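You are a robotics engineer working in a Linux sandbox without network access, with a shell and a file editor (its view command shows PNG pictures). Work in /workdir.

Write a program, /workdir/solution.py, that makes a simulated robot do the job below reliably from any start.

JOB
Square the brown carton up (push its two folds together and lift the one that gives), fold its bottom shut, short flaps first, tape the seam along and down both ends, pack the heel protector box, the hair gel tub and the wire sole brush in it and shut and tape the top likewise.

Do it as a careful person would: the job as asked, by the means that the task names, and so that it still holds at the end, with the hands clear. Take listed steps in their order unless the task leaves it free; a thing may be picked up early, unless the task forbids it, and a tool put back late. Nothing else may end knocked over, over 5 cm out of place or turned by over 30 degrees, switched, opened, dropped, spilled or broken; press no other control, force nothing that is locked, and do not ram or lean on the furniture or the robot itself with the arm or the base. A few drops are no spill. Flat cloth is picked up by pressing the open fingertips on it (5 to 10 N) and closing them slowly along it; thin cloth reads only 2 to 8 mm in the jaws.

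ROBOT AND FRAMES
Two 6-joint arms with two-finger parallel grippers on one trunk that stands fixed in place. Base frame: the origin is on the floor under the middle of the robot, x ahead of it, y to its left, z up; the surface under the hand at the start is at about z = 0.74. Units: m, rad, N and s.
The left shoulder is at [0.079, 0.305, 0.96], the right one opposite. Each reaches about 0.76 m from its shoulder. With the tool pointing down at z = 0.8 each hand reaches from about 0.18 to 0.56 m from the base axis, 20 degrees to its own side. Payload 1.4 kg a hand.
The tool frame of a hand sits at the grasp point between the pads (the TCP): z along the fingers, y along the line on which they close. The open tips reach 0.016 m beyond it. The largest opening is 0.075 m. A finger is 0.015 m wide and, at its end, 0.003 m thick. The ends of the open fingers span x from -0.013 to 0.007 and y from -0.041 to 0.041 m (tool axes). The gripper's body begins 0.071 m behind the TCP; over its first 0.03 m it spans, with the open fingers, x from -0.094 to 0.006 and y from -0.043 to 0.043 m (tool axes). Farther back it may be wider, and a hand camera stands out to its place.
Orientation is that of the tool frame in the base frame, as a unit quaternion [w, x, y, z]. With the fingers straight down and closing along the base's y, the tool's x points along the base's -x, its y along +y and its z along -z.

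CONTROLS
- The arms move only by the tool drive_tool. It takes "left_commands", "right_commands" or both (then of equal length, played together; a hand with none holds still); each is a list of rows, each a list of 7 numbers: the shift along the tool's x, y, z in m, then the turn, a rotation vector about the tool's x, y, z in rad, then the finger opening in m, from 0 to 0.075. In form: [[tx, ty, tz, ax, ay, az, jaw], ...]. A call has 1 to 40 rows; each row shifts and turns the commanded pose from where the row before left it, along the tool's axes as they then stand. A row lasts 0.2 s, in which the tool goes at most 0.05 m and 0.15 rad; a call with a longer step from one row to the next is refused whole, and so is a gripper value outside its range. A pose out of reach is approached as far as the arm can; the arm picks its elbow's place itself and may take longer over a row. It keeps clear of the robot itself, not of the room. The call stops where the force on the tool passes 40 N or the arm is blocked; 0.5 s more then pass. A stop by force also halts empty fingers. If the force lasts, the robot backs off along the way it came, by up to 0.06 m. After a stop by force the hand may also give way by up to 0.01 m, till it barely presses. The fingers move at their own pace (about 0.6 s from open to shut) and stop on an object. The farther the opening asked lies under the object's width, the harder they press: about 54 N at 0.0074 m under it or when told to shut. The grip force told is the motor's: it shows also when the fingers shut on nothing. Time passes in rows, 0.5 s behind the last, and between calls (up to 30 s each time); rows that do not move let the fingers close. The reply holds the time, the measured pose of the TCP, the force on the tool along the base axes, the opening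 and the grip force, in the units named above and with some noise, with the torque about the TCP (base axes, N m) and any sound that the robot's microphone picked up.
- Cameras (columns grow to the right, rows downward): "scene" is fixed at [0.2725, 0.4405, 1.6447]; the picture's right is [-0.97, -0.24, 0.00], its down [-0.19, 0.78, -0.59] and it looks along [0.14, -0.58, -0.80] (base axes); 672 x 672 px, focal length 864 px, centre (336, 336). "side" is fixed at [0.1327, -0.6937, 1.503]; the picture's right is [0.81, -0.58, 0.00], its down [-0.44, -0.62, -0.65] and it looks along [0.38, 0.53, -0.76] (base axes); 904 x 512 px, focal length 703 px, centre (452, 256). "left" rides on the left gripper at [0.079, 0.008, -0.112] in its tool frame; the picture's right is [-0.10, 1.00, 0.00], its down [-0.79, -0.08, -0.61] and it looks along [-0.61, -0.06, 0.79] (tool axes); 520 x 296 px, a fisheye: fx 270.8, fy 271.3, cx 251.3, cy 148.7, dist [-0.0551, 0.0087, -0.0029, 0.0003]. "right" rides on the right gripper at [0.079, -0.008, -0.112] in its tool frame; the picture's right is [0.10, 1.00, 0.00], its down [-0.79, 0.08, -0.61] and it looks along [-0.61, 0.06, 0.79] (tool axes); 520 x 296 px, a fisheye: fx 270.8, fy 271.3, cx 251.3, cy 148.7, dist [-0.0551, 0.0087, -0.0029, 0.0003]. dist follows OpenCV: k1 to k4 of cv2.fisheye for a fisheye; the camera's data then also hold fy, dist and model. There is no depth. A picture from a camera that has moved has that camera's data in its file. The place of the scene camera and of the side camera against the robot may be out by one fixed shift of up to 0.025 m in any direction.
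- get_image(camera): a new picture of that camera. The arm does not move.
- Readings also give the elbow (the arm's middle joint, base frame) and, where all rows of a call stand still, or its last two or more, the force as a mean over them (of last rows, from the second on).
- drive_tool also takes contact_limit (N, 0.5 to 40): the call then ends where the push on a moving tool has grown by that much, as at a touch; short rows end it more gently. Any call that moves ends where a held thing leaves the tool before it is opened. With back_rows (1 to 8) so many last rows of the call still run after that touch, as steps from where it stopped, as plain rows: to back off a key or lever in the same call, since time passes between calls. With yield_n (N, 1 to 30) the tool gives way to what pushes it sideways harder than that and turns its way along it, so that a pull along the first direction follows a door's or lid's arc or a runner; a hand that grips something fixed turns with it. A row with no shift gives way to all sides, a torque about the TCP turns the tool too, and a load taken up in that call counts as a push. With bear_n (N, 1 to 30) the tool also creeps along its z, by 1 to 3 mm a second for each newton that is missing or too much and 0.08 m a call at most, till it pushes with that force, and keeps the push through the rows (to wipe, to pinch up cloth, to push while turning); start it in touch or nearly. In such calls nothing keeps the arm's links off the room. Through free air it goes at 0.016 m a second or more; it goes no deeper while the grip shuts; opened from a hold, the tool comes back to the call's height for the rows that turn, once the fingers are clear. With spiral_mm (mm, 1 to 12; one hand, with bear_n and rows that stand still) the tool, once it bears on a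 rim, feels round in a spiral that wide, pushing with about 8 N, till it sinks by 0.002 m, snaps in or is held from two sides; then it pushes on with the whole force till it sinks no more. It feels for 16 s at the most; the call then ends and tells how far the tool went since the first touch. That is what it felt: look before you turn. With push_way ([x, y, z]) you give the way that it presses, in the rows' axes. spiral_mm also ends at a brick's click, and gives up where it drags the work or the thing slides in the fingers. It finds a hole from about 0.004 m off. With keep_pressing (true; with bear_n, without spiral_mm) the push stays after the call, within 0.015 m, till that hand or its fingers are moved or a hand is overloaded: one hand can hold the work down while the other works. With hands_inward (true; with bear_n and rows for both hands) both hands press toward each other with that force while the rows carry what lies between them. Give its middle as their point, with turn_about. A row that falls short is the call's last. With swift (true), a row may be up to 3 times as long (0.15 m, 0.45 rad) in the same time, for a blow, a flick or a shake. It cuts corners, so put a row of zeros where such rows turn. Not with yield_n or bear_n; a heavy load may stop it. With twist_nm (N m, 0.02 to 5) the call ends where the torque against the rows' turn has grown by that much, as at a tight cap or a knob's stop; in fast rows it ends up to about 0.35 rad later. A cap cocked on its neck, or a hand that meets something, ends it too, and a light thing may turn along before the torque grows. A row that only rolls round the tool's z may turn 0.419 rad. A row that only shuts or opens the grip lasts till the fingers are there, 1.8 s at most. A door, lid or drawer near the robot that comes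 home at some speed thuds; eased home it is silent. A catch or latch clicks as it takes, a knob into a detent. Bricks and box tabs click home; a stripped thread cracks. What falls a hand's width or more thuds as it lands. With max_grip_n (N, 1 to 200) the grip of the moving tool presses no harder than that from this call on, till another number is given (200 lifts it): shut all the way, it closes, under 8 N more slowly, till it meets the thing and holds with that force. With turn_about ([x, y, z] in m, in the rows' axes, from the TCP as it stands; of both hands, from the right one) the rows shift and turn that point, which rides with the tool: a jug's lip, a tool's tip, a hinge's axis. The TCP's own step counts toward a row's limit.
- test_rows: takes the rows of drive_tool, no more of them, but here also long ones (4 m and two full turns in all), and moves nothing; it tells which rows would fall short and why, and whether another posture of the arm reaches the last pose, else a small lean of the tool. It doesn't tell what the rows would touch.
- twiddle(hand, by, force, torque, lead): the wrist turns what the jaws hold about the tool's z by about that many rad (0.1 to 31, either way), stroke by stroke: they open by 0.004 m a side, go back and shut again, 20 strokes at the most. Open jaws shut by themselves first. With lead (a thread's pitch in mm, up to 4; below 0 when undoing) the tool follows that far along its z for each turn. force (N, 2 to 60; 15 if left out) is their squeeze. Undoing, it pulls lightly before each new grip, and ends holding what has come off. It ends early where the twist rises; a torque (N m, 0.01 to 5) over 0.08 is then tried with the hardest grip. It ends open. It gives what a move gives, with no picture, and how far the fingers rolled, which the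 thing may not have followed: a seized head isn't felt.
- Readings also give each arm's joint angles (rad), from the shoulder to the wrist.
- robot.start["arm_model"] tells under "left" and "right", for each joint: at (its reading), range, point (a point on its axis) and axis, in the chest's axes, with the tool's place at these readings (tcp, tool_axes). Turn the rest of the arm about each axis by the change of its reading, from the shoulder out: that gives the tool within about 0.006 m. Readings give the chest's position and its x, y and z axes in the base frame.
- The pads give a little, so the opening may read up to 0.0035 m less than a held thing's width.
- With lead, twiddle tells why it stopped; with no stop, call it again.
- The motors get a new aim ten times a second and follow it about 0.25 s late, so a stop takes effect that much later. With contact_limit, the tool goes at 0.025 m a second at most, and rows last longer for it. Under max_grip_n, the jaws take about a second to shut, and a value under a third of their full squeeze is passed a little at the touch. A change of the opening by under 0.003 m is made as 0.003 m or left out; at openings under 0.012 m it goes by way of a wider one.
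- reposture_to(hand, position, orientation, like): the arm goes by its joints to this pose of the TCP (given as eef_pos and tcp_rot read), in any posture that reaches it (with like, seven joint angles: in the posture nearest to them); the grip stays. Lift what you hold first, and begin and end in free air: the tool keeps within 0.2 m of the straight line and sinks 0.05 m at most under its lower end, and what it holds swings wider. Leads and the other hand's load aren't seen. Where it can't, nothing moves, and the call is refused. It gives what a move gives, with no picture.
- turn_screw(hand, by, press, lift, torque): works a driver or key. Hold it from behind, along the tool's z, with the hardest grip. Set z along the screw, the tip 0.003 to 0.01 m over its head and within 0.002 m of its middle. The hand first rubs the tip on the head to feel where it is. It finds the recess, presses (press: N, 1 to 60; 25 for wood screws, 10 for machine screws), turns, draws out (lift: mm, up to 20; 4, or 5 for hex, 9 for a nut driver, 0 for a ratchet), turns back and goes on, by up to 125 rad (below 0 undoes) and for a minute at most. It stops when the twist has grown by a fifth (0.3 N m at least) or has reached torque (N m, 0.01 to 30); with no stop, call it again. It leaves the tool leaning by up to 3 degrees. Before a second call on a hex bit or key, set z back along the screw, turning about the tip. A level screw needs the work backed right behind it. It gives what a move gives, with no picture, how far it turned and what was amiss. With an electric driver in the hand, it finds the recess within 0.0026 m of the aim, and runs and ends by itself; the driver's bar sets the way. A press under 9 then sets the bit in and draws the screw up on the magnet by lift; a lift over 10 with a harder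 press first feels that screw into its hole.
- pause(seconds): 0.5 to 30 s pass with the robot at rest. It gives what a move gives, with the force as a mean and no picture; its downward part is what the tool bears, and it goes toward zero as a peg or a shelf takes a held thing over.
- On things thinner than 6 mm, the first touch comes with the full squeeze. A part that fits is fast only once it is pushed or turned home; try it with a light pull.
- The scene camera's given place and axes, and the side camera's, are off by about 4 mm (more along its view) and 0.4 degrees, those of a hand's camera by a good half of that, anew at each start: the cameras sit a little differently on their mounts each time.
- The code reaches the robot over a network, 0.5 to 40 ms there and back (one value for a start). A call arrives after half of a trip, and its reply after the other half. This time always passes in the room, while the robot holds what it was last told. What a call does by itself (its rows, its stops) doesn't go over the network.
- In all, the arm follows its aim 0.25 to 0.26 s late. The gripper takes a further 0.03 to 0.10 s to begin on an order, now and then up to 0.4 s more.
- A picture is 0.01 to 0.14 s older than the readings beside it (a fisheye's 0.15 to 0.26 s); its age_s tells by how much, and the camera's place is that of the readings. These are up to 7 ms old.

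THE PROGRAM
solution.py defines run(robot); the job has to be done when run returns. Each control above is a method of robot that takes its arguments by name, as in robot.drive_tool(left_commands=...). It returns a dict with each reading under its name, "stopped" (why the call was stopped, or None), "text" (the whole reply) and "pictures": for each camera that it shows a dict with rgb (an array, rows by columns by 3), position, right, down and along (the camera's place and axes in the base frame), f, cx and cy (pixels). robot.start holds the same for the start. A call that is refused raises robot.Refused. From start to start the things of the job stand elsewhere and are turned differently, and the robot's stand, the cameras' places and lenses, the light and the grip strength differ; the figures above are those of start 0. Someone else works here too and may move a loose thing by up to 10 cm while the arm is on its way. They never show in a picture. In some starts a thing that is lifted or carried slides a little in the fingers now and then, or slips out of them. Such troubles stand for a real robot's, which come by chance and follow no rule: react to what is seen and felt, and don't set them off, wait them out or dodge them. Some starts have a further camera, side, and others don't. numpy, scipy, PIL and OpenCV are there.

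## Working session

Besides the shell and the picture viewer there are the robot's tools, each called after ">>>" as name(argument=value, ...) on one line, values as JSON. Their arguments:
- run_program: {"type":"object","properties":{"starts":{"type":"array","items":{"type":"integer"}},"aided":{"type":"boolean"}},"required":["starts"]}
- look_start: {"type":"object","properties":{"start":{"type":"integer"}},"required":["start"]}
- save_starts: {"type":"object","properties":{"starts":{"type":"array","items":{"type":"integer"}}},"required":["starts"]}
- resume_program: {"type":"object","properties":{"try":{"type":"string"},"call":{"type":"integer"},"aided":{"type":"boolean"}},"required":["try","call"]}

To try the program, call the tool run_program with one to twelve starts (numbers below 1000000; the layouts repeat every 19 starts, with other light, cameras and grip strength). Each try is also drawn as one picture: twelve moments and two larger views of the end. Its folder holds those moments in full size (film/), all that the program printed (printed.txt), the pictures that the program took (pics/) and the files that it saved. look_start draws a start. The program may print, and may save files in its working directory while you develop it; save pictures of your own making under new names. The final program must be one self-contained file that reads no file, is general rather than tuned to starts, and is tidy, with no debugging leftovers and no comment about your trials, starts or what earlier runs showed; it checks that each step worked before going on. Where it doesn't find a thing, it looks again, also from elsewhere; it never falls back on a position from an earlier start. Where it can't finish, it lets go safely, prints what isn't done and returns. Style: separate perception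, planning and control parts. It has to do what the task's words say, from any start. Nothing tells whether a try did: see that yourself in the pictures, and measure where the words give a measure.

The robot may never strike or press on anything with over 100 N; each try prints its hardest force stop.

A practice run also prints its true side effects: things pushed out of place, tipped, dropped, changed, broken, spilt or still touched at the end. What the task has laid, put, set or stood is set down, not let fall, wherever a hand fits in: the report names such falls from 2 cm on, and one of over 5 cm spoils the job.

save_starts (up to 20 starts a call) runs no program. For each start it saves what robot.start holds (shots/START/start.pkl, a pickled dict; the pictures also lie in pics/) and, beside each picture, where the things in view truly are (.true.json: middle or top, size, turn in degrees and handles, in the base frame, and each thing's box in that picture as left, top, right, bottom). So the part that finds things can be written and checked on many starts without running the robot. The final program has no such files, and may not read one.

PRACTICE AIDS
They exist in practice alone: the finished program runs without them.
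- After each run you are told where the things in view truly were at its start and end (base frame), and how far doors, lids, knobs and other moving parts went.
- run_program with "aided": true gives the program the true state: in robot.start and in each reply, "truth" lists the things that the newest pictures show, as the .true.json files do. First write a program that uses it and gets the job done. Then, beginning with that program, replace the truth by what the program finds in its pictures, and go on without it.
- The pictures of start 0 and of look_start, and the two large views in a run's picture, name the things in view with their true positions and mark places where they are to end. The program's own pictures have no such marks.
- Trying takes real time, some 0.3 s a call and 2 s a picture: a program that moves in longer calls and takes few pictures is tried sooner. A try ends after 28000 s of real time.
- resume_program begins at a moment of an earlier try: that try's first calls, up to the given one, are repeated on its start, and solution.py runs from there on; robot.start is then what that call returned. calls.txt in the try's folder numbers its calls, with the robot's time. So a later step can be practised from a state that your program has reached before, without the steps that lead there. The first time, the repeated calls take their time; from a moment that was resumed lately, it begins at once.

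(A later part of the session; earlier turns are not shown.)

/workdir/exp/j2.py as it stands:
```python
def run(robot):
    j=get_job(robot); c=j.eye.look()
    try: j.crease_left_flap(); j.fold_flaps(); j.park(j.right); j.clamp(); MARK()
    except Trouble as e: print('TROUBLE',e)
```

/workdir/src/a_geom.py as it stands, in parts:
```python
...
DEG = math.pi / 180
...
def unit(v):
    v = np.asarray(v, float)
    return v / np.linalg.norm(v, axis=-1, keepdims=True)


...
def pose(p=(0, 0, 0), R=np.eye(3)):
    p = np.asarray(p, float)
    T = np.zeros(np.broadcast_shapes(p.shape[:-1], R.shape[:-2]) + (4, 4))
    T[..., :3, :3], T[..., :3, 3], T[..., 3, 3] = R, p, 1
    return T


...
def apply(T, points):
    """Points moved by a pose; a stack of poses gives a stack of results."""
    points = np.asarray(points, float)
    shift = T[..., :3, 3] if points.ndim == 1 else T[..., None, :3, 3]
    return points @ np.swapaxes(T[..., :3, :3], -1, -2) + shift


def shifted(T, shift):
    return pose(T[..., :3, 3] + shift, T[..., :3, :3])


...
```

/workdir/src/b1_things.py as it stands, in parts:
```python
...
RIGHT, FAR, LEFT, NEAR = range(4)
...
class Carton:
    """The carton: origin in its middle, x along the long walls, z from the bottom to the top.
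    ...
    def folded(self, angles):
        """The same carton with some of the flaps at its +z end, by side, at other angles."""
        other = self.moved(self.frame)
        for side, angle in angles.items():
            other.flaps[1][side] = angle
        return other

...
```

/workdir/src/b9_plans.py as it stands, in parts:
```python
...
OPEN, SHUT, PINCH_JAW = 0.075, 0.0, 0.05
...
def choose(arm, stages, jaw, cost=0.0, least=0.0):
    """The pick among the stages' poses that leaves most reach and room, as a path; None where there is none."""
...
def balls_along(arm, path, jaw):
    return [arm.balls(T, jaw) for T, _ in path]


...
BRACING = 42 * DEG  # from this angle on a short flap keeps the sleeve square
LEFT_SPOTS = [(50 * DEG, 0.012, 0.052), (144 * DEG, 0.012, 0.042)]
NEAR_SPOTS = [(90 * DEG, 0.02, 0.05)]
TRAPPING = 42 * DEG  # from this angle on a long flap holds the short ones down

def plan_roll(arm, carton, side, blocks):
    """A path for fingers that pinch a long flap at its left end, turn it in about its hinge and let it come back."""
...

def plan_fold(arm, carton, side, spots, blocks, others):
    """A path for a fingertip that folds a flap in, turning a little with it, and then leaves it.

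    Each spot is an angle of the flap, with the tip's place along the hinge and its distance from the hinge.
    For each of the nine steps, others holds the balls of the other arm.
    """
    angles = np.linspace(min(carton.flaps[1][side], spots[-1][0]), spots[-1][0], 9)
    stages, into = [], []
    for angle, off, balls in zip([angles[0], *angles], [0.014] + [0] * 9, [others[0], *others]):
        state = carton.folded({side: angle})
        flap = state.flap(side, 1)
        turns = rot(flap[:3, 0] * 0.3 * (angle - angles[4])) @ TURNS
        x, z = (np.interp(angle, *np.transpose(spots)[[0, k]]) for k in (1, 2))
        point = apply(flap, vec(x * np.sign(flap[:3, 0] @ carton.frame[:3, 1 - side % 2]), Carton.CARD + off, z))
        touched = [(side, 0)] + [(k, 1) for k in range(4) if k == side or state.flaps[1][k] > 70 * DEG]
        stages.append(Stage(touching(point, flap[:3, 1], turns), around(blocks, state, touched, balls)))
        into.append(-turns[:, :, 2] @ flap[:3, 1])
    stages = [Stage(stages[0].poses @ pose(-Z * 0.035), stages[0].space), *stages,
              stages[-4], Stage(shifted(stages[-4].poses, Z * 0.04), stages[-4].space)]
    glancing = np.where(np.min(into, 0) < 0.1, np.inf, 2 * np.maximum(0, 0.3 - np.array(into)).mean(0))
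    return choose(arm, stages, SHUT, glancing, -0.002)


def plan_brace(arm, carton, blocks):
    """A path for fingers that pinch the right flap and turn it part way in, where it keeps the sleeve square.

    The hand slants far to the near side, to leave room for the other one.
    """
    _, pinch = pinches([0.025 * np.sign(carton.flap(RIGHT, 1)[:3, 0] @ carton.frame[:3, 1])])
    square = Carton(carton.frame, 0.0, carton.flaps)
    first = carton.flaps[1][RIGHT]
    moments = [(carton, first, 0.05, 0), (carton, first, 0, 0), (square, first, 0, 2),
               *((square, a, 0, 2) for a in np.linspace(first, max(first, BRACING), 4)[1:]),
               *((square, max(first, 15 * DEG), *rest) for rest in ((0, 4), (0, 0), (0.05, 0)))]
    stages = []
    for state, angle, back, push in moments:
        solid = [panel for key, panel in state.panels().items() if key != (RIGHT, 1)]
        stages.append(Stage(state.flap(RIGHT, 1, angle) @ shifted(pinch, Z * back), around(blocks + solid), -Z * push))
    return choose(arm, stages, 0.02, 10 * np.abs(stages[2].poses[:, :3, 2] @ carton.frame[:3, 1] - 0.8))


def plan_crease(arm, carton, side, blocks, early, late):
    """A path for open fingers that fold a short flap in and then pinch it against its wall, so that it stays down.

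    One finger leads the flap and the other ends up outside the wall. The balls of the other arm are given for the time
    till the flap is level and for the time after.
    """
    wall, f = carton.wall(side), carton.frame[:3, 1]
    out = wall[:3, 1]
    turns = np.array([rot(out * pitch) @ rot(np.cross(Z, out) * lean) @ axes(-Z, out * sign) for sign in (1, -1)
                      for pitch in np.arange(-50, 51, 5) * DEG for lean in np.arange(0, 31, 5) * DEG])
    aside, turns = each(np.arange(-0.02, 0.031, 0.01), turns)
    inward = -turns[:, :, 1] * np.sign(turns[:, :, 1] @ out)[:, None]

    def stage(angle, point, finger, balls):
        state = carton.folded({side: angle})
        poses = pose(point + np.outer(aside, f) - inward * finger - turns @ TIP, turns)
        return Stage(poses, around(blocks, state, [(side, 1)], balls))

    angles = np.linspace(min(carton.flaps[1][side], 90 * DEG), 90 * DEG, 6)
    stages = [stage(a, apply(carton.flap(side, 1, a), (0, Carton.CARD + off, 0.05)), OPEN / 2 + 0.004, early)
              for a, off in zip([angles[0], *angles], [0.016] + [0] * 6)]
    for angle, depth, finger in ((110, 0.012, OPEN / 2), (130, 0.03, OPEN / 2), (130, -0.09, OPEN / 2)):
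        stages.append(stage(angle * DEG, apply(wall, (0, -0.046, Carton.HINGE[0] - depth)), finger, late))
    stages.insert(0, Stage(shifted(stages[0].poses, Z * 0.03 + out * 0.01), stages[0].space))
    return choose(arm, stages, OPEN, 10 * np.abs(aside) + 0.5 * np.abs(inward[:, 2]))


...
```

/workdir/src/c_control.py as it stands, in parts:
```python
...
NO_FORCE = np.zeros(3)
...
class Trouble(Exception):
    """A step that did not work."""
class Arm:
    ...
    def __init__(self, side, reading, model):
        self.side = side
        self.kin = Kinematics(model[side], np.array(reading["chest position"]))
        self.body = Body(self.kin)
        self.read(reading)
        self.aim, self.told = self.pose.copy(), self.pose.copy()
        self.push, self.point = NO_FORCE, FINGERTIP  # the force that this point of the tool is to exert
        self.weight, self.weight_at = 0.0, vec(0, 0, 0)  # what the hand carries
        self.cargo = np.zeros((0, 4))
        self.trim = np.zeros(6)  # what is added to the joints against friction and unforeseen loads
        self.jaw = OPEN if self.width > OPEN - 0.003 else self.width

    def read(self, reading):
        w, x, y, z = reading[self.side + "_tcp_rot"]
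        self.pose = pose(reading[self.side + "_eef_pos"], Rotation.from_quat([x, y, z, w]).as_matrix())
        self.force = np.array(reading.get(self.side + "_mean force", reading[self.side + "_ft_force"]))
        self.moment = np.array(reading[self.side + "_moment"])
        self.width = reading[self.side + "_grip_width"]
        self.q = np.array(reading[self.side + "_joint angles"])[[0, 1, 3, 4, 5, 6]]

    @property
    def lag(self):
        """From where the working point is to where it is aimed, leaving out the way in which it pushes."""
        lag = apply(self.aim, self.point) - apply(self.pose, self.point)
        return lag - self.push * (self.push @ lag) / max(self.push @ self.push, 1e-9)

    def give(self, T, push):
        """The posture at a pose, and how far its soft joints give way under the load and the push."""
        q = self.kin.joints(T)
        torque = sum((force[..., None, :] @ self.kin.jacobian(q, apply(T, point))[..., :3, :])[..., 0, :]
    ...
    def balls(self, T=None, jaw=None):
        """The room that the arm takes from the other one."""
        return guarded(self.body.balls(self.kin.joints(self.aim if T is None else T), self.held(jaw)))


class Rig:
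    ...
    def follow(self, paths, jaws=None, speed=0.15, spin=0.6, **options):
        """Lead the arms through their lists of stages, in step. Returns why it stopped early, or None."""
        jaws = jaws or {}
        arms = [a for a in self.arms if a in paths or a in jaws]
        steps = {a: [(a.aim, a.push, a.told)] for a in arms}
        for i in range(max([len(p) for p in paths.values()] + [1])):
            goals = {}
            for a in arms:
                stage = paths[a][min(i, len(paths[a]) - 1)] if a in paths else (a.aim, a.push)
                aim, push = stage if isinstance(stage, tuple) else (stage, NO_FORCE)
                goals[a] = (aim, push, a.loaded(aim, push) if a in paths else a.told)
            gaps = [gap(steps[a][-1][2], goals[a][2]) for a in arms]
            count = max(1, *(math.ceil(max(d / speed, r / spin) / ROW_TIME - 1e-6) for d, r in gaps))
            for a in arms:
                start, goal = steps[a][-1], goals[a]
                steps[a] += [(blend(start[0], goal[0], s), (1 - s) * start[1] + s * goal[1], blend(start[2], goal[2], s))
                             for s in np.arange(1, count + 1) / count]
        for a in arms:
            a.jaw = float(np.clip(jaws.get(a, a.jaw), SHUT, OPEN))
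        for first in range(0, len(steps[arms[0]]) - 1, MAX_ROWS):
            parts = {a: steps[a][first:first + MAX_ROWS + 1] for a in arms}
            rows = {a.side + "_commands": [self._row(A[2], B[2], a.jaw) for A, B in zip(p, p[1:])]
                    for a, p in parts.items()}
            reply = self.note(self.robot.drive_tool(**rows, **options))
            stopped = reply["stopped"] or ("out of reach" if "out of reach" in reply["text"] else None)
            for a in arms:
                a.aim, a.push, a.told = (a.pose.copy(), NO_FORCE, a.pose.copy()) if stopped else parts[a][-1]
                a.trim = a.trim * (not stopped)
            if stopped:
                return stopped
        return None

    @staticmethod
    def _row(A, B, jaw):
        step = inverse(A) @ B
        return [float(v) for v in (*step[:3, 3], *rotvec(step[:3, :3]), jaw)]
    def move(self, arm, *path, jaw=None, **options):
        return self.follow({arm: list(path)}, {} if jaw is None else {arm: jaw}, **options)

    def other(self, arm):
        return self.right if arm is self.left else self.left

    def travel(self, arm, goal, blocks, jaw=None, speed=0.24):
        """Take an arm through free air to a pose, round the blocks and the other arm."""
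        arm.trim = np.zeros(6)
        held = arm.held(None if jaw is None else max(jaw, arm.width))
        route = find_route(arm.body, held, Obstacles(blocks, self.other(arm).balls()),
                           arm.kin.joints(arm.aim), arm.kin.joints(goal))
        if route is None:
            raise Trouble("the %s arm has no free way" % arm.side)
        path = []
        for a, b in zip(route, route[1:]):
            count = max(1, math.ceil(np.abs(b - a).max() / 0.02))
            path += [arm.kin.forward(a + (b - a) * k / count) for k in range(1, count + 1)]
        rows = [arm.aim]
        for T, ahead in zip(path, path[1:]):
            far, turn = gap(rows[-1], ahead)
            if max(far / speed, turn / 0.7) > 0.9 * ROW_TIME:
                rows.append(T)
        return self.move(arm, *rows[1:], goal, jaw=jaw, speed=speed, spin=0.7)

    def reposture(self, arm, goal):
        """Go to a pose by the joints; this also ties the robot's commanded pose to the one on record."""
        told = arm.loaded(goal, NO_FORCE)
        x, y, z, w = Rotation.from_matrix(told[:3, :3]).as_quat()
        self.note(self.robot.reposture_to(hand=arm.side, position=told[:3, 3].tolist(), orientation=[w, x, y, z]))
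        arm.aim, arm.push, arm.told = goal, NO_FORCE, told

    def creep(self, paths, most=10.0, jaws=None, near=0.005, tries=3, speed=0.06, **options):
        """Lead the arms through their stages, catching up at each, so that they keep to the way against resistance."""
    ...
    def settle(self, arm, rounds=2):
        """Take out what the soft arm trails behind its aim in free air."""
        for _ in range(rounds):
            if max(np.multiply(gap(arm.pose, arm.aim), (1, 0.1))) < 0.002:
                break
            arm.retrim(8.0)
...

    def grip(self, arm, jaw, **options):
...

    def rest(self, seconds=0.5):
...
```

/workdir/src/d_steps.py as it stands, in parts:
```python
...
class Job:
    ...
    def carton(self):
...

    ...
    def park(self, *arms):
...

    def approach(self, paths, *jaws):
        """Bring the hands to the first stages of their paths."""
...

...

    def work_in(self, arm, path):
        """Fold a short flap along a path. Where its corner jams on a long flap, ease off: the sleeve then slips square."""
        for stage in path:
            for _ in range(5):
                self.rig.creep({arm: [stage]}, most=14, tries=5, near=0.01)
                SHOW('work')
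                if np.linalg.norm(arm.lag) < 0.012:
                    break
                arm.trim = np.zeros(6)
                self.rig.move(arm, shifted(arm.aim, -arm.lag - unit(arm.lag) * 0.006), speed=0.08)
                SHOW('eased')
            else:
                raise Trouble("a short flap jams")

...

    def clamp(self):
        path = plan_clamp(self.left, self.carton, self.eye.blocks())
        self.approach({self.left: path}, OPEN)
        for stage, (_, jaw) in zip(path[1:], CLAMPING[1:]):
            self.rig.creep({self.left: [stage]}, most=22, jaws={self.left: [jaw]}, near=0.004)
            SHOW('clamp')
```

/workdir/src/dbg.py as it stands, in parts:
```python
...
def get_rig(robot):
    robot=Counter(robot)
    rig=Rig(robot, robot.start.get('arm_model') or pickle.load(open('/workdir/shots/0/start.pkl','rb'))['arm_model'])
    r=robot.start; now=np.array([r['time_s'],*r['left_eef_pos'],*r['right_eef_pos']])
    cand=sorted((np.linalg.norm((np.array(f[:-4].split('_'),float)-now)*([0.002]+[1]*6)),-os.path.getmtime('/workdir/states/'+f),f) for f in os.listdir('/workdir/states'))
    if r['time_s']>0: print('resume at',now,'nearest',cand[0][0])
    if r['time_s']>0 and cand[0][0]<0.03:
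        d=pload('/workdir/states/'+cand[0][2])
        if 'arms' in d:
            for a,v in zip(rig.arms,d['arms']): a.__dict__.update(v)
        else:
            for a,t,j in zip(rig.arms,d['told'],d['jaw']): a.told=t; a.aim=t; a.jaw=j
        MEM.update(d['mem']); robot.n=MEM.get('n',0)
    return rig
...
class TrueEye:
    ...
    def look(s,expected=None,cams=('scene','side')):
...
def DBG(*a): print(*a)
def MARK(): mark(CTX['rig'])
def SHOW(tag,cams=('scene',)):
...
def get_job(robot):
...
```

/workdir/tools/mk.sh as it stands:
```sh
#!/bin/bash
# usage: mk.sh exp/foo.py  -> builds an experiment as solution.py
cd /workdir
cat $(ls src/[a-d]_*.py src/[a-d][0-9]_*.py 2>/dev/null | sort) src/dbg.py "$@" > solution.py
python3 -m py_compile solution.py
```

```bash
cd /workdir && python3 - <<'E'
s=open('src/c_control.py').read()
s=s.replace('''            for a in arms:
                a.aim, a.push, a.told = (a.pose.copy(), NO_FORCE, a.pose.copy()) if stopped else parts[a][-1]
                a.trim = a.trim * (not stopped)
            if stopped:
                return stopped
''','''            if stopped:
                for a in self.arms if reply["stopped"] else arms:
                    a.halt()
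                return stopped
            for a in arms:
                a.aim, a.push, a.told = parts[a][-1]
''')
s=s.replace('''    @property
    def lag(self):''','''    def halt(self):
        """After a stop the robot holds the arm about where it is; just where is not known."""
        self.aim, self.told, self.push = self.pose.copy(), self.pose.copy(), NO_FORCE
        self.trim, self.adrift = np.zeros(6), True

    @property
    def lag(self):''')
s=s.replace('''        self.aim, self.told = self.pose.copy(), self.pose.copy()
        self.push, self.point''','''        self.aim, self.told, self.adrift = self.pose.copy(), self.pose.copy(), False
        self.push, self.point''')
s=s.replace('''        arm.trim = np.zeros(6)
        held = arm.held(None''','''        arm.trim = np.zeros(6)
        if arm.adrift:
            self.reposture(arm, arm.pose)
        held = arm.held(None''')
s=s.replace("arm.aim, arm.push, arm.told = goal, NO_FORCE, told","arm.aim, arm.push, arm.told, arm.adrift = goal, NO_FORCE, told, False")
s=s.replace("orientation=[w, x, y, z]))","orientation=[w, x, y, z],\n                                          like=np.insert(arm.q, 2, 0.0).tolist()))")
open('src/c_control.py','w').write(s)

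s=open('src/d_steps.py').read()
a=s.index("    def work_in("); b=s.index("    def clamp(")
s=s[:a]+'''    def work_in(self, arm, path, steady):
        """Fold a short flap along a path while the other hand keeps to its stage.

        Where the flap's corner jams on a long flap the hand eases off, and the sleeve then slips square.
        """
        rig = self.rig
        for stage in path:
            for _ in range(5):
                stopped = rig.creep({arm: [stage], rig.other(arm): [steady]}, most=13, tries=4, near=0.009)
                SHOW('work')
                if not stopped and np.linalg.norm(arm.lag) < 0.013:
                    break
                arm.trim = np.zeros(6)
                rig.move(arm, shifted(arm.aim, -arm.lag - unit(arm.lag + 1e-6 * Z) * 0.006), speed=0.08)
            else:
                raise Trouble("a short flap jams")

    def pinch_crease(self, arm, path):
        rig = self.rig
        rig.creep({arm: path[8:10]}, most=12, near=0.008)
        SHOW('down')
        arm.trim = np.zeros(6)
        rig.follow({arm: [path[9]]}, {arm: SHUT}, max_grip_n=20)
        rig.grip(arm, SHUT)
        SHOW('pinched %.3f' % arm.width)
        rig.grip(arm, OPEN, max_grip_n=200)
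        rig.move(arm, path[10], speed=0.15)

    def crease_left_flap(self):
        """Bend the left flap so far over that it stays down, while the right hand keeps the sleeve square."""
        left, right, rig, blocks = self.left, self.right, self.rig, self.eye.blocks()
        brace = plan_brace(right, self.carton, blocks)
        self.approach({right: brace}, 0.03)
        rig.move(right, brace[1], speed=0.06)
        rig.settle(right)
        rig.grip(right, SHUT)
        rig.move(right, *brace[2:6], speed=0.06, spin=0.4)
        self.eye.look(self.carton.folded({RIGHT: BRACING}))
        SHOW('braced'); MARK()
        crease = plan_crease(left, self.carton, LEFT, blocks, *balls_along(right, brace[5:7], 0.004))
        DBG(left.note)
        self.approach({left: crease}, OPEN)
        rig.move(left, crease[1], speed=0.1)
        self.work_in(left, crease[2:8], brace[5])
        right.trim = np.zeros(6)
        rig.move(right, brace[6], speed=0.08, spin=0.5)
        self.pinch_crease(left, crease)
        rig.move(right, brace[7], speed=0.08, spin=0.5)
        rig.grip(right, 0.03)
        rig.move(right, brace[8], speed=0.08)
        self.eye.look(self.carton.folded({LEFT: 82 * DEG, RIGHT: 15 * DEG}))
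        SHOW('creased'); MARK()
        if self.carton.flaps[1][LEFT] < 0.9: raise Trouble('crease')

    def take_long_flap(self, side):
        left, rig = self.left, self.rig
        roll = plan_roll(left, self.carton, side, self.eye.blocks())
        self.approach({left: roll}, 0.036)
        rig.move(left, roll[1], speed=0.08)
        rig.grip(left, SHUT)
        rig.move(left, roll[2])
        self.eye.look()
        SHOW('pinch'); MARK()
        return roll

    def roll_long_flap(self, side, roll):
        left, rig = self.left, self.rig
        left.trim = np.zeros(6)
        for stage in roll[3:8]:
            rig.move(left, stage, speed=0.1, spin=0.6)
            SHOW('roll')
        rig.move(left, *roll[8:10], speed=0.08, spin=0.5)
        rig.grip(left, 0.016)
        rig.move(left, roll[10], speed=0.08)
        self.eye.look(self.carton.folded({side: 46 * DEG}))
        SHOW('let go'); MARK()

    def fold_flaps(self):
        left, right, rig, blocks = self.left, self.right, self.rig, self.eye.blocks()
        roll = self.take_long_flap(NEAR)
        crease = plan_crease(right, self.carton, RIGHT, blocks, left.balls(), left.balls())
        DBG(right.note)
        self.approach({right: crease}, OPEN)
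        rig.move(right, crease[1], speed=0.1)
        self.work_in(right, crease[2:8], roll[2])
        left.trim = np.zeros(6)
        rig.move(left, roll[2])
        self.pinch_crease(right, crease)
        self.roll_long_flap(NEAR, roll)
        self.roll_long_flap(FAR, self.take_long_flap(FAR))

'''+s[b:]
open('src/d_steps.py','w').write(s)
s=open('src/dbg.py').read()
s=s.replace("            for a,v in zip(rig.arms,d['arms']): a.__dict__.update(v)","            for a,v in zip(rig.arms,d['arms']): a.__dict__.update(v)")
open('src/dbg.py','w').write(s)
E
tools/mk.sh exp/j2.py
```

```text
(no output)
```

>>> resume_program(try="061_start0", call=97, aided=true)

```text
start 0: the program crashed; ended at 169 s after 104 calls; force stops 0; side effects: carton left top is still touched; carton front bottom is still touched; picture: runs/062_start0/film.png
truly, at the start (base frame, m): brown carton middle [0.43, -0.27, 0.742], turned -58.0 degrees; heel protector box middle [0.326, 0.103, 0.764], turned -165.0 degrees; brown carton inside top [0.394, -0.292, 0.808], turned -58.0 degrees; hair gel tub middle [0.406, 0.044, 0.766], turned -168.0 degrees; wire sole brush middle [0.383, -0.042, 0.761], turned -171.0 degrees; brown carton front bottom flap middle [0.361, -0.312, 0.742], turned to 0.0 degrees (shut 90.0, open 0.0); brown carton left bottom flap middle [0.346, -0.28, 0.748], turned to 0.0 degrees (shut 90.0, open 0.0); brown carton back bottom flap middle [0.429, -0.423, 0.75], turned to 0.0 degrees (shut 90.0, open 0.0); brown carton left wall middle [0.412, -0.24, 0.748], turned to 2.0 degrees (shut 90.0, open 0.0); brown carton back wall middle [0.498, -0.381, 0.75], turned to 178.0 degrees (shut 90.0, open 0.0); brown carton left top flap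 middle [0.478, -0.199, 0.748], turned to 0.0 degrees (shut 90.0, open 0.0); brown carton front top flap middle [0.499, -0.227, 0.742], turned to 0.0 degrees (shut 90.0, open 0.0); brown carton back top flap middle [0.567, -0.338, 0.75], turned to 0.0 degrees (shut 90.0, open 0.0); red tape gun middle [0.46, -0.673, 0.769], turned 5.0 degrees; goods board middle [0.366, 0.038, 0.744], turned -168.0 degrees; carton leaflet middle [0.785, -0.317, 0.873], turned -107.0 degrees
truly, at the end (base frame, m): brown carton middle [0.304, -0.267, 0.897], turned -41.0 degrees; heel protector box middle [0.326, 0.103, 0.764], turned -165.0 degrees; hair gel tub middle [0.406, 0.044, 0.766], turned -168.0 degrees; wire sole brush middle [0.379, -0.013, 0.761], turned -175.0 degrees; brown carton front bottom flap middle [0.354, -0.21, 0.925], turned to -14.7 degrees (shut 90.0, open 0.0); brown carton left bottom flap middle [0.298, -0.174, 0.846], turned to 77.5 degrees (shut 90.0, open 0.0); brown carton left wall middle [0.241, -0.19, 0.832], turned to 86.9 degrees (shut 90.0, open 0.0); brown carton right bottom flap middle [0.404, -0.264, 0.844], turned to 74.9 degrees (shut 90.0, open 0.0); brown carton right wall middle [0.394, -0.324, 0.832], turned to 86.9 degrees (shut 90.0, open 0.0); brown carton back bottom flap middle [0.383, -0.187, 0.787], turned to -0.0 degrees (shut 90.0, open 0.0); brown carton left top flap middle [0.192, -0.246, 0.813], turned to 1.4 degrees (shut 90.0, open 0.0); brown carton front top flap middle [0.252, -0.326, 0.877], turned to 0.3 degrees (shut 90.0, open 0.0); brown carton back wall middle [0.331, -0.247, 0.767], turned to 93.1 degrees (shut 90.0, open 0.0); brown carton right top flap middle [0.345, -0.38, 0.813], turned to -0.1 degrees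 (shut 90.0, open 0.0); brown carton back top flap middle [0.279, -0.306, 0.749], turned to 2.0 degrees (shut 90.0, open 0.0); goods board middle [0.366, 0.038, 0.744], turned -168.0 degrees
truly, parts that move: brown carton front bottom flap turns from 90 (shut) to 0 (open) degrees: 0 at the start, -28.5 to 17 on the way, -14.7 at the end; brown carton left bottom flap turns from 90 (shut) to 0 (open) degrees: 0 at the start, 0 to 148.5 on the way, 77.5 at the end; brown carton back bottom flap turns from 90 (shut) to 0 (open) degrees: 0 at the start, -3.2 to 1 on the way, -0 at the end; brown carton left wall turns from 90 (shut) to 0 (open) degrees: 2 at the start, 2 to 93 on the way, 86.9 at the end; brown carton back wall turns from 90 (shut) to 0 (open) degrees: 178 at the start, 87 to 178 on the way, 93.1 at the end; brown carton left top flap turns from 90 (shut) to 0 (open) degrees: 0 at the start, 0 to 1.4 on the way, 1.4 at the end; brown carton front top flap turns from 90 (shut) to 0 (open) degrees: 0 at the start, -3.8 to 2.8 on the way, 0.3 at the end; brown carton back top flap turns from 90 (shut) to 0 (open) degrees: 0 at the start, -0.5 to 9.4 on the way, 2 at the end
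c(401 -227 854) yaw-51  sk3 +(18 -1 79 -1) L(-2 -0 -7)(0 -0 -0) R(-1 -1 -4)(3 -0 -1)
MARK  t 131.2 call 150
[pinch] c(400 -226 855) yaw-51 z(-2 -1 100) sk3 +(18 -1 78 -3) L(-4 2 -5)(-1 1 7) R(-0 1 -4)(0 -0 -1)
MARK  t 139.5 call 159
(0.36, 0.0142, 0.0203)
[work] c(400 -226 855) yaw-51 z(-2 -1 100) sk3 +(18 -1 78 -3) L(-4 1 -5)(-1 0 7) R(0 -2 -3)(4 -1 2)
[work] c(399 -225 855) yaw-50 z(-1 -1 100) sk2 +(24 -1 78 -3) L(-3 2 -5)(-1 1 8) R(4 -6 1)(2 -2 1)
[work] c(398 -220 854) yaw-50  sk-3 +(32 -1 78 -4) L(-1 2 -5)(-2 5 11) R(5 -5 5)(0 -2 1)
[work] c(398 -220 854) yaw-50  sk-3 +(48 -1 78 -4) L(-1 2 -6)(-3 4 10) R(3 -4 7)(2 -3 5)
[work] c(398 -220 854) yaw-50  sk-3 +(71 -1 78 -4) L(-1 2 -6)(-4 6 10) R(1 -2 3)(1 -4 4)
[work] c(398 -220 854) yaw-50  sk-3 +(89 -1 78 -4) L(-1 2 -6)(-4 5 12) R(1 -1 3)(2 -3 4)
[down] c(399 -220 854) yaw-50  sk-3 +(126 -1 78 -4) L(-2 2 -5)(0 1 6) R(-3 6 -2)(-1 0 2)
[pinched 0.035] c(402 -224 854) yaw-50  sk2 +(137 -1 78 -4) L(-3 2 -5)(-0 1 6) R(-0 5 1)(2 1 1)
[roll] c(401 -226 854) yaw-51  sk1 +(76 -1 79 15) L(-4 0 -4)(-3 2 8) R(-1 4 -4)(0 1 -0)
[roll] c(435 -203 862) yaw-43 z(9 12 99) sk1 +(76 -1 80 17) L(21 9 17)(-3 5 20) R(-1 4 -4)(0 0 -0)
[roll] c(341 -287 820) yaw-50 z(75 64 15) sk3 +(76 -1 78 -28) L(11 3 -6)(1 -2 5) R(-0 3 -4)(-0 -0 -2)
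[roll] c(324 -290 811) yaw-50 z(77 64 0) sk2 +(75 0 78 -23) L(3 6 -21)(-0 2 4) R(-0 3 -4)(-0 -1 0)
[roll] c(324 -291 810) yaw-50 z(77 64 0) sk1 +(75 0 78 -10) L(2 5 -23)(-2 4 6) R(-0 3 -4)(0 -1 -2)
[let go] c(318 -257 832) yaw-41 z(64 73 24) sk3 +(75 0 78 -15) L(-3 -1 -6)(1 -3 -2) R(-0 3 -4)(0 -0 -1)
MARK  t 169.0 call 201
Traceback (most recent call last):
  File "solution.py", line 1330, in run
    try: j.crease_left_flap(); j.fold_flaps(); j.park(j.right); j.clamp(); MARK()
                               ~~~~~~~~~~~~^^
  File "solution.py", line 1128, in fold_flaps
    self.roll_long_flap(FAR, self.take_long_flap(FAR))
                             ~~~~~~~~~~~~~~~~~~~^^^^^
  File "solution.py", line 1096, in take_long_flap
    self.approach({left: roll}, 0.036)
    ~~~~~~~~~~~~~^^^^^^^^^^^^^^^^^^^^^
  File "solution.py", line 1005, in approach
    self.rig.travel(arm, path[0][0], self.solids(), jaw)
                         ~~~~^^^
TypeError: 'NoneType' object is not subscriptable
```

```bash
cd /workdir && head -14 runs/062_start0/printed.txt | cut -c1-130
```

```text
resume at [88.      0.4269 -0.1425  0.9872  0.2397 -0.5483  0.9977] nearest 0.0015620499351813898
[braced] c(392 -230 854) yaw-47  sk7 +(40 -2 0 0) L(2 -4 1)(2 -3 1) R(0 4 1)(1 0 6)
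MARK  t 98.8 call 108
(0.85, 0.0112, 0.0112)
[work] c(392 -230 854) yaw-47  sk7 +(40 -2 0 0) L(-2 -0 3)(-1 2 -1) R(0 4 1)(-1 0 4)
[work] c(393 -233 854) yaw-47  sk8 +(42 -3 10 0) L(-4 2 5)(-4 6 -1) R(1 1 1)(-0 -2 2)
[work] c(393 -234 854) yaw-47  sk8 +(42 -3 32 -2) L(-4 -0 6)(-2 3 4) R(2 0 1)(1 -1 1)
[work] c(393 -236 854) yaw-48  sk7 +(42 -3 50 -5) L(-2 -1 6)(-10 10 4) R(1 -3 1)(2 -4 -0)
[work] c(395 -241 854) yaw-48  sk5 +(43 -2 68 -6) L(0 -4 7)(-3 4 10) R(0 -6 0)(4 -6 0)
[work] c(392 -228 854) yaw-46  sk3 +(42 -2 138 -1) L(-2 9 -37)(-3 3 -0) R(-3 10 0)(3 -1 4)
[work] c(397 -227 858) yaw-48 z(-1 -4 100) sk3 +(42 -2 108 -1) L(3 -2 -2)(2 1 -1) R(1 2 5)(1 0 8)
[down] c(397 -228 855) yaw-51 z(-2 -1 100) sk3 +(16 -2 131 -1) L(-1 1 1)(-1 -0 4) R(-2 0 1)(-2 2 6)
[pinched 0.037] c(399 -229 855) yaw-51 z(-2 -2 100) sk3 +(16 -2 148 -1) L(0 -0 3)(-0 1 1) R(-1 -1 1)(-1 1 5)
[creased] c(401 -227 854) yaw-51  sk3 +(18 -1 79 -1) L(-2 -0 -7)(0 -0 -0) R(-1 -1 -4)(3 -0 -1)
```

```bash
cd /workdir && cat > exp/k1.py <<'E'
def run(robot):
    j=get_job(robot); c=j.eye.look(); rig=j.rig; L,R=rig.arms; j.park(R)
    p=plan_crease(L,c,LEFT,j.eye.blocks(),None,None); print(L.note)
    j.approach({L:[p[10]]},OPEN)
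    deep=shifted(p[9][0],-Z*0.008)
    for n,wait in ((200,0),(200,6),(200,0)):
        rig.move(L,p[7],p[8],p[9],deep,speed=0.08); rig.creep({L:[deep]})
        rig.grip(L,SHUT,max_grip_n=n); rig.grip(L,SHUT); SHOW('pinched %.4f'%L.width)
        if wait: rig.rest(wait); SHOW('waited %.4f'%L.width)
        rig.grip(L,OPEN); L.trim*=0; rig.move(L,p[10],speed=0.2)
        for k in range(2): SHOW('rest'); rig.rest(2.5)
E
tools/mk.sh exp/k1.py
```

```text
(no output)
```

>>> resume_program(try="062_start0", call=150, aided=true)

```text
start 0: the program ran to its end; ended at 189 s after 44 calls; force stops 0; side effects: none; picture: runs/063_start0/film.png
truly, at the start (base frame, m): brown carton middle [0.43, -0.27, 0.742], turned -58.0 degrees; heel protector box middle [0.326, 0.103, 0.764], turned -165.0 degrees; brown carton inside top [0.394, -0.292, 0.808], turned -58.0 degrees; hair gel tub middle [0.406, 0.044, 0.766], turned -168.0 degrees; wire sole brush middle [0.383, -0.042, 0.761], turned -171.0 degrees; brown carton front bottom flap middle [0.361, -0.312, 0.742], turned to 0.0 degrees (shut 90.0, open 0.0); brown carton left bottom flap middle [0.346, -0.28, 0.748], turned to 0.0 degrees (shut 90.0, open 0.0); brown carton back bottom flap middle [0.429, -0.423, 0.75], turned to 0.0 degrees (shut 90.0, open 0.0); brown carton left wall middle [0.412, -0.24, 0.748], turned to 2.0 degrees (shut 90.0, open 0.0); brown carton back wall middle [0.498, -0.381, 0.75], turned to 178.0 degrees (shut 90.0, open 0.0); brown carton left top flap middle [0.478, -0.199, 0.748], turned to 0.0 degrees (shut 90.0, open 0.0); brown carton front top flap middle [0.499, -0.227, 0.742], turned to 0.0 degrees (shut 90.0, open 0.0); brown carton back top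 flap middle [0.567, -0.338, 0.75], turned to 0.0 degrees (shut 90.0, open 0.0); red tape gun middle [0.46, -0.673, 0.769], turned 5.0 degrees; goods board middle [0.366, 0.038, 0.744], turned -168.0 degrees; carton leaflet middle [0.785, -0.317, 0.873], turned -107.0 degrees
truly, at the end (base frame, m): brown carton middle [0.406, -0.322, 0.854], turned -44.0 degrees; heel protector box middle [0.326, 0.103, 0.764], turned -165.0 degrees; brown carton inside top [0.452, -0.274, 0.896], turned -44.0 degrees; hair gel tub middle [0.406, 0.044, 0.766], turned -168.0 degrees; wire sole brush middle [0.379, -0.013, 0.761], turned -175.0 degrees; brown carton left bottom flap middle [0.404, -0.229, 0.89], turned to 103.7 degrees (shut 90.0, open 0.0); brown carton left wall middle [0.382, -0.205, 0.854], turned to 86.9 degrees (shut 90.0, open 0.0); brown carton front bottom flap middle [0.405, -0.323, 0.935], turned to -1.4 degrees (shut 90.0, open 0.0); brown carton back bottom flap middle [0.504, -0.231, 0.935], turned to 0.3 degrees (shut 90.0, open 0.0); brown carton left top flap middle [0.382, -0.206, 0.777], turned to 1.0 degrees (shut 90.0, open 0.0); brown carton back wall middle [0.504, -0.231, 0.854], turned to 93.1 degrees (shut 90.0, open 0.0); brown carton right bottom flap middle [0.521, -0.34, 0.93], turned to 18.1 degrees (shut 90.0, open 0.0); brown carton front top flap middle [0.406, -0.322, 0.773], turned to 0.5 degrees (shut 90.0, open 0.0); brown carton back top flap middle [0.503, -0.231, 0.773], turned to 1.0 degrees (shut 90.0, open 0.0); brown carton right wall middle [0.528, -0.348, 0.854], turned to 86.9 degrees (shut 90.0, open 0.0); goods board middle [0.366, 0.038, 0.744], turned -168.0 degrees
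truly, parts that move: brown carton front bottom flap turns from 90 (shut) to 0 (open) degrees: 0 at the start, -6.4 to 0 on the way, -1.4 at the end; brown carton left bottom flap turns from 90 (shut) to 0 (open) degrees: 0 at the start, 0 to 172 on the way, 103.7 at the end; brown carton back bottom flap turns from 90 (shut) to 0 (open) degrees: 0 at the start, -3.2 to 1 on the way, 0.3 at the end; brown carton left wall turns from 90 (shut) to 0 (open) degrees: 2 at the start, 2 to 87.5 on the way, 86.9 at the end; brown carton back wall turns from 90 (shut) to 0 (open) degrees: 178 at the start, 92.5 to 178 on the way, 93.1 at the end; brown carton left top flap turns from 90 (shut) to 0 (open) degrees: 0 at the start, 0 to 1.2 on the way, 1 at the end; brown carton front top flap turns from 90 (shut) to 0 (open) degrees: 0 at the start, -3.8 to 7 on the way, 0.5 at the end; brown carton back top flap turns from 90 (shut) to 0 (open) degrees: 0 at the start, -1.9 to 1.4 on the way, 1 at the end
resume at [131.2      0.3244  -0.1624   0.9761   0.4664  -0.274    0.9889] nearest 0.0004242640687119472
(0.34, 0.0186, 0.0203)
[pinched 0.0113] c(407 -206 871) yaw-42 z(-14 14 98) sk5 +(18 0 172 -2) L(-6 11 -14)(0 -0 -0) R(0 2 -1)(-0 1 -0)
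[rest] c(395 -200 854) yaw-44  sk3 +(18 0 114 -2) L(0 0 1)(-6 8 -6) R(0 2 -1)(-0 2 -1)
[rest] c(395 -200 854) yaw-44  sk3 +(18 0 114 -2) L(0 0 1)(-2 3 -1) R(0 2 -1)(-1 1 -0)
[pinched 0.0000] c(430 -252 854) yaw-44  sk3 +(18 0 102 -1) L(10 -22 54)(-3 3 15) R(0 2 -1)(-1 1 -0)
[waited 0.0000] c(430 -252 854) yaw-44  sk3 +(18 0 102 -1) L(10 -22 54)(-3 3 15) R(0 2 -1)(-1 1 -1)
[rest] c(455 -276 854) yaw-44  sk3 +(18 0 104 -1) L(-1 0 -1)(-8 10 -4) R(0 2 -1)(-1 0 -1)
[rest] c(455 -276 854) yaw-44  sk3 +(18 0 104 -1) L(-1 0 -1)(-0 1 -0) R(0 2 -1)(-0 1 -0)
[pinched 0.0000] c(455 -276 854) yaw-44  sk3 +(18 0 104 -1) L(-3 0 -1)(0 -1 0) R(0 2 -1)(-0 0 -1)
[rest] c(455 -276 854) yaw-44  sk3 +(18 0 104 -1) L(-1 -1 4)(-6 7 -4) R(0 2 -1)(0 1 -1)
[rest] c(455 -276 854) yaw-44  sk3 +(18 0 104 -1) L(-1 -1 5)(-2 3 -1) R(0 2 -1)(-0 1 -0)
```

```bash
cd /workdir && python3 - <<'E'
s=open('src/b9_plans.py').read()
s=s.replace("for lean in np.arange(0, 31, 5) * DEG])","for lean in np.arange(5, 26, 5) * DEG])")
s=s.replace("(0, Carton.CARD + off, 0.05)), OPEN / 2 + 0.004, early)","(0, Carton.CARD + off, 0.05)), CREASE_JAW / 2 + 0.004, early)")
s=s.replace('''    for angle, depth, finger in ((110, 0.012, OPEN / 2), (130, 0.03, OPEN / 2), (130, -0.09, OPEN / 2)):
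        stages.append(stage(angle * DEG, apply(wall, (0, -0.046, Carton.HINGE[0] - depth)), finger, late))
''','''    for angle, depth in ((110, 0.025), (130, 0.046), (130, -0.08)):
        stages.append(stage(angle * DEG, apply(wall, (0, -0.011, Carton.HINGE[0] - depth)), 0.0, late))
''').replace("return choose(arm, stages, OPEN, 10 * np.abs(aside) + 0.5 * np.abs(inward[:, 2]))","return choose(arm, stages, CREASE_JAW, 10 * np.abs(aside) + 2 * np.abs(inward[:, 2] - 0.25))")
s=s.replace("LEFT_SPOTS = [(50 * DEG, 0.012, 0.052), (144 * DEG, 0.012, 0.042)]\nNEAR_SPOTS = [(90 * DEG, 0.02, 0.05)]\n","CREASE_JAW = 0.064\n")
a=s.index("def plan_fold("); b=s.index("def plan_brace(")
s=s[:a]+s[b:]
open('src/b9_plans.py','w').write(s)
s=open('src/d_steps.py').read()
s=s.replace("self.approach({left: crease}, OPEN)","self.approach({left: crease}, CREASE_JAW)").replace("self.approach({right: crease}, OPEN)","self.approach({right: crease}, CREASE_JAW)")
s=s.replace('''        rig.follow({arm: [path[9]]}, {arm: SHUT}, max_grip_n=20)
        rig.grip(arm, SHUT)
        SHOW('pinched %.3f' % arm.width)
        rig.grip(arm, OPEN, max_grip_n=200)
''','''        rig.follow({arm: [path[9]]}, {arm: 0.025})
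        rig.grip(arm, 0.025)
        SHOW('pinched %.4f' % arm.width)
        rig.grip(arm, 0.052)
''').replace("rig.creep({arm: [stage], rig.other(arm): [steady]}, most=13, tries=4, near=0.009)\n                SHOW('work')","rig.creep({arm: [stage], rig.other(arm): [steady]}, most=13, tries=3, near=0.009)")
s=s.replace('''                arm.trim = np.zeros(6)
                rig.move(arm, shifted(arm.aim, -arm.lag''','''                SHOW('jam')
                arm.trim = np.zeros(6)
                rig.move(arm, shifted(arm.aim, -arm.lag''')
s=s.replace("np.linalg.norm(arm.lag) < 0.013:","arm.lag @ way < 0.013:").replace('''        for stage in path:
            for _ in range(5):''','''        for before, stage in zip(path, path[1:]):
            way = unit(stage[0][:3, 3] - before[0][:3, 3])
            for _ in range(5):''').replace("crease[2:8]","crease[1:8]")
open('src/d_steps.py','w').write(s)
E
tools/mk.sh exp/j2.py
```

```text
(no output)
```

>>> resume_program(try="062_start0", call=97, aided=true)

```text
start 0: the program ran to its end; ended at 208 s after 139 calls; force stops 0; side effects: carton back bottom is still touched; carton front bottom is still touched; picture: runs/064_start0/film.png
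truly, at the start (base frame, m): brown carton middle [0.43, -0.27, 0.742], turned -58.0 degrees; heel protector box middle [0.326, 0.103, 0.764], turned -165.0 degrees; brown carton inside top [0.394, -0.292, 0.808], turned -58.0 degrees; hair gel tub middle [0.406, 0.044, 0.766], turned -168.0 degrees; wire sole brush middle [0.383, -0.042, 0.761], turned -171.0 degrees; brown carton front bottom flap middle [0.361, -0.312, 0.742], turned to 0.0 degrees (shut 90.0, open 0.0); brown carton left bottom flap middle [0.346, -0.28, 0.748], turned to 0.0 degrees (shut 90.0, open 0.0); brown carton back bottom flap middle [0.429, -0.423, 0.75], turned to 0.0 degrees (shut 90.0, open 0.0); brown carton left wall middle [0.412, -0.24, 0.748], turned to 2.0 degrees (shut 90.0, open 0.0); brown carton back wall middle [0.498, -0.381, 0.75], turned to 178.0 degrees (shut 90.0, open 0.0); brown carton left top flap middle [0.478, -0.199, 0.748], turned to 0.0 degrees (shut 90.0, open 0.0); brown carton front top flap middle [0.499, -0.227, 0.742], turned to 0.0 degrees (shut 90.0, open 0.0); brown carton back top flap middle [0.567, -0.338, 0.75], turned to 0.0 degrees (shut 90.0, open 0.0); red tape gun middle [0.46, -0.673, 0.769], turned 5.0 degrees; goods board middle [0.366, 0.038, 0.744], turned -168.0 degrees; carton leaflet middle [0.785, -0.317, 0.873], turned -107.0 degrees
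truly, at the end (base frame, m): brown carton middle [0.351, -0.25, 0.854], turned -30.0 degrees; heel protector box middle [0.326, 0.103, 0.764], turned -165.0 degrees; brown carton inside top [0.385, -0.192, 0.896], turned -30.0 degrees; hair gel tub middle [0.406, 0.044, 0.766], turned -168.0 degrees; wire sole brush middle [0.379, -0.013, 0.761], turned -175.0 degrees; brown carton left bottom flap middle [0.327, -0.16, 0.897], turned to 91.6 degrees (shut 90.0, open 0.0); brown carton back bottom flap middle [0.407, -0.166, 0.903], turned to 88.4 degrees (shut 90.0, open 0.0); brown carton front bottom flap middle [0.368, -0.221, 0.902], turned to 90.4 degrees (shut 90.0, open 0.0); brown carton left wall middle [0.299, -0.142, 0.854], turned to 87.2 degrees (shut 90.0, open 0.0); brown carton back wall middle [0.424, -0.138, 0.854], turned to 92.8 degrees (shut 90.0, open 0.0); brown carton right bottom flap middle [0.447, -0.227, 0.898], turned to 90.0 degrees (shut 90.0, open 0.0); brown carton left top flap middle [0.3, -0.143, 0.776], turned to 1.3 degrees (shut 90.0, open 0.0); brown carton back top flap middle [0.423, -0.138, 0.773], turned to 1.6 degrees (shut 90.0, open 0.0); brown carton right wall middle [0.475, -0.245, 0.854], turned to 87.2 degrees (shut 90.0, open 0.0); brown carton front top flap middle [0.352, -0.249, 0.773], turned to 2.0 degrees (shut 90.0, open 0.0); brown carton right top flap middle [0.475, -0.245, 0.777], turned to -0.0 degrees (shut 90.0, open 0.0)
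truly, parts that move: brown carton front bottom flap turns from 90 (shut) to 0 (open) degrees: 0 at the start, -3.7 to 90.4 on the way, 90.4 at the end; brown carton left bottom flap turns from 90 (shut) to 0 (open) degrees: 0 at the start, -0.9 to 165.8 on the way, 91.6 at the end; brown carton back bottom flap turns from 90 (shut) to 0 (open) degrees: 0 at the start, -3.1 to 88.4 on the way, 88.4 at the end; brown carton left wall turns from 90 (shut) to 0 (open) degrees: 2 at the start, 2 to 93.1 on the way, 87.2 at the end; brown carton back wall turns from 90 (shut) to 0 (open) degrees: 178 at the start, 87 to 178 on the way, 92.8 at the end; brown carton left top flap turns from 90 (shut) to 0 (open) degrees: 0 at the start, 0 to 1.3 on the way, 1.3 at the end; brown carton front top flap turns from 90 (shut) to 0 (open) degrees: 0 at the start, -0.9 to 8.8 on the way, 2 at the end; brown carton back top flap turns from 90 (shut) to 0 (open) degrees: 0 at the start, -1.5 to 1.6 on the way, 1.6 at the end
(-1 0 3)
[pinched 0.0273] c(400 -221 855) yaw-52 z(-1 1 100) sk-3 +(15 -1 166 -1) L(-4 1 1)(2 -0 3) R(-1 7 -0)(-1 1 4)
[creased] c(399 -224 854) yaw-53  sk2 +(17 -1 92 -1) L(-2 -1 -6)(0 -0 -0) R(-1 -0 -3)(-0 0 -1)
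MARK  t 125.5 call 137
[pinch] c(400 -224 855) yaw-52 z(-1 -1 100) sk3 +(17 -1 92 -3) L(-3 3 0)(-1 0 8) R(-1 -0 -3)(0 -0 -1)
MARK  t 133.9 call 146
(0.37, 0.009, 0.0107)
[down] c(402 -226 854) yaw-52  sk3 +(138 -1 92 -3) L(-2 0 0)(-0 0 9) R(5 -3 -0)(1 -0 2)
  <row 1 (right hand): the held thing left the tool>[pinched 0.0250] c(398 -221 855) yaw-51 z(-1 0 100) sk-3 +(158 -1 92 -3) L(-0 0 -0)(-0 0 0) R(0 0 0)(0 -0 0)
[roll] c(403 -227 854) yaw-51  sk2 +(87 -1 92 17) L(-0 -1 1)(0 -2 8) R(-1 2 -4)(0 0 -1)
[roll] c(404 -227 854) yaw-52  sk1 +(87 -1 92 38) L(-0 0 2)(2 -3 6) R(-1 2 -4)(-0 0 -1)
[roll] c(404 -227 854) yaw-52  sk1 +(87 -1 92 54) L(-0 1 1)(1 -1 9) R(-1 2 -4)(0 0 -1)
[roll] c(424 -231 870) yaw-49 z(7 16 98) sk1 +(87 -1 92 53) L(17 2 24)(-2 6 14) R(-1 2 -3)(-0 -1 0)
[roll] c(418 -228 858) yaw-50 z(-2 3 100) sk3 +(88 -1 92 81) L(7 1 2)(1 -1 6) R(-1 2 -3)(0 1 -2)
[let go] c(412 -231 854) yaw-52  sk3 +(87 -1 92 39) L(-1 -2 -3)(1 -2 -1) R(-1 1 -3)(0 0 -1)
MARK  t 165.8 call 185
[pinch] c(415 -230 854) yaw-51  sk3 +(87 1 92 39) L(-0 0 3)(0 1 9) R(-0 1 -3)(1 -1 -1)
MARK  t 173.9 call 195
[roll] c(415 -229 854) yaw-51  sk3 +(88 20 92 39) L(-1 -1 2)(-0 3 8) R(-0 1 -3)(0 1 0)
[roll] c(415 -229 854) yaw-51  sk3 +(88 43 92 39) L(-1 -2 -0)(0 1 7) R(-0 1 -3)(-1 0 -1)
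[roll] c(408 -234 858) yaw-52 z(-5 -2 100) sk2 +(88 50 92 39) L(-5 -6 9)(-3 5 9) R(-0 1 -3)(1 1 -0)
[roll] c(406 -251 876) yaw-54 z(-25 -5 97) sk2 +(88 50 92 40) L(-16 -21 32)(-5 2 14) R(-0 1 -3)(0 -0 0)
  <row 3 (left hand): the arm was blocked>[roll] c(411 -256 881) yaw-57 z(-45 -13 88) sk2 +(88 50 92 39) L(0 0 0)(0 0 1) R(0 0 0)(-1 0 1)
[let go] c(391 -191 854) yaw-31  sk3 +(88 32 92 38) L(2 -1 -1)(2 -2 -3) R(0 0 0)(-0 0 0)
MARK  t 186.5 call 212
[clamp] c(390 -192 854) yaw-31  sk3 +(88 37 92 41) L(2 -3 8)(1 -1 5) R(1 0 -0)(-2 0 0)
[clamp] c(389 -192 854) yaw-31  sk3 +(88 48 92 52) L(3 -5 7)(0 -0 8) R(1 0 -0)(-0 -0 -1)
[clamp] c(387 -194 854) yaw-31  sk3 +(89 64 92 67) L(0 -5 5)(1 -4 12) R(1 0 -0)(1 1 -0)
[clamp] c(387 -194 854) yaw-31  sk3 +(89 75 92 81) L(3 -0 2)(1 -2 13) R(1 0 -0)(-1 0 -0)
[clamp] c(387 -194 854) yaw-30  sk3 +(90 88 92 90) L(3 1 -1)(0 -1 11) R(1 0 -0)(-1 1 -1)
[clamp] c(387 -194 854) yaw-30  sk3 +(90 88 92 90) L(2 1 1)(-0 0 12) R(1 0 -0)(-0 1 0)
MARK  t 207.8 call 236
```

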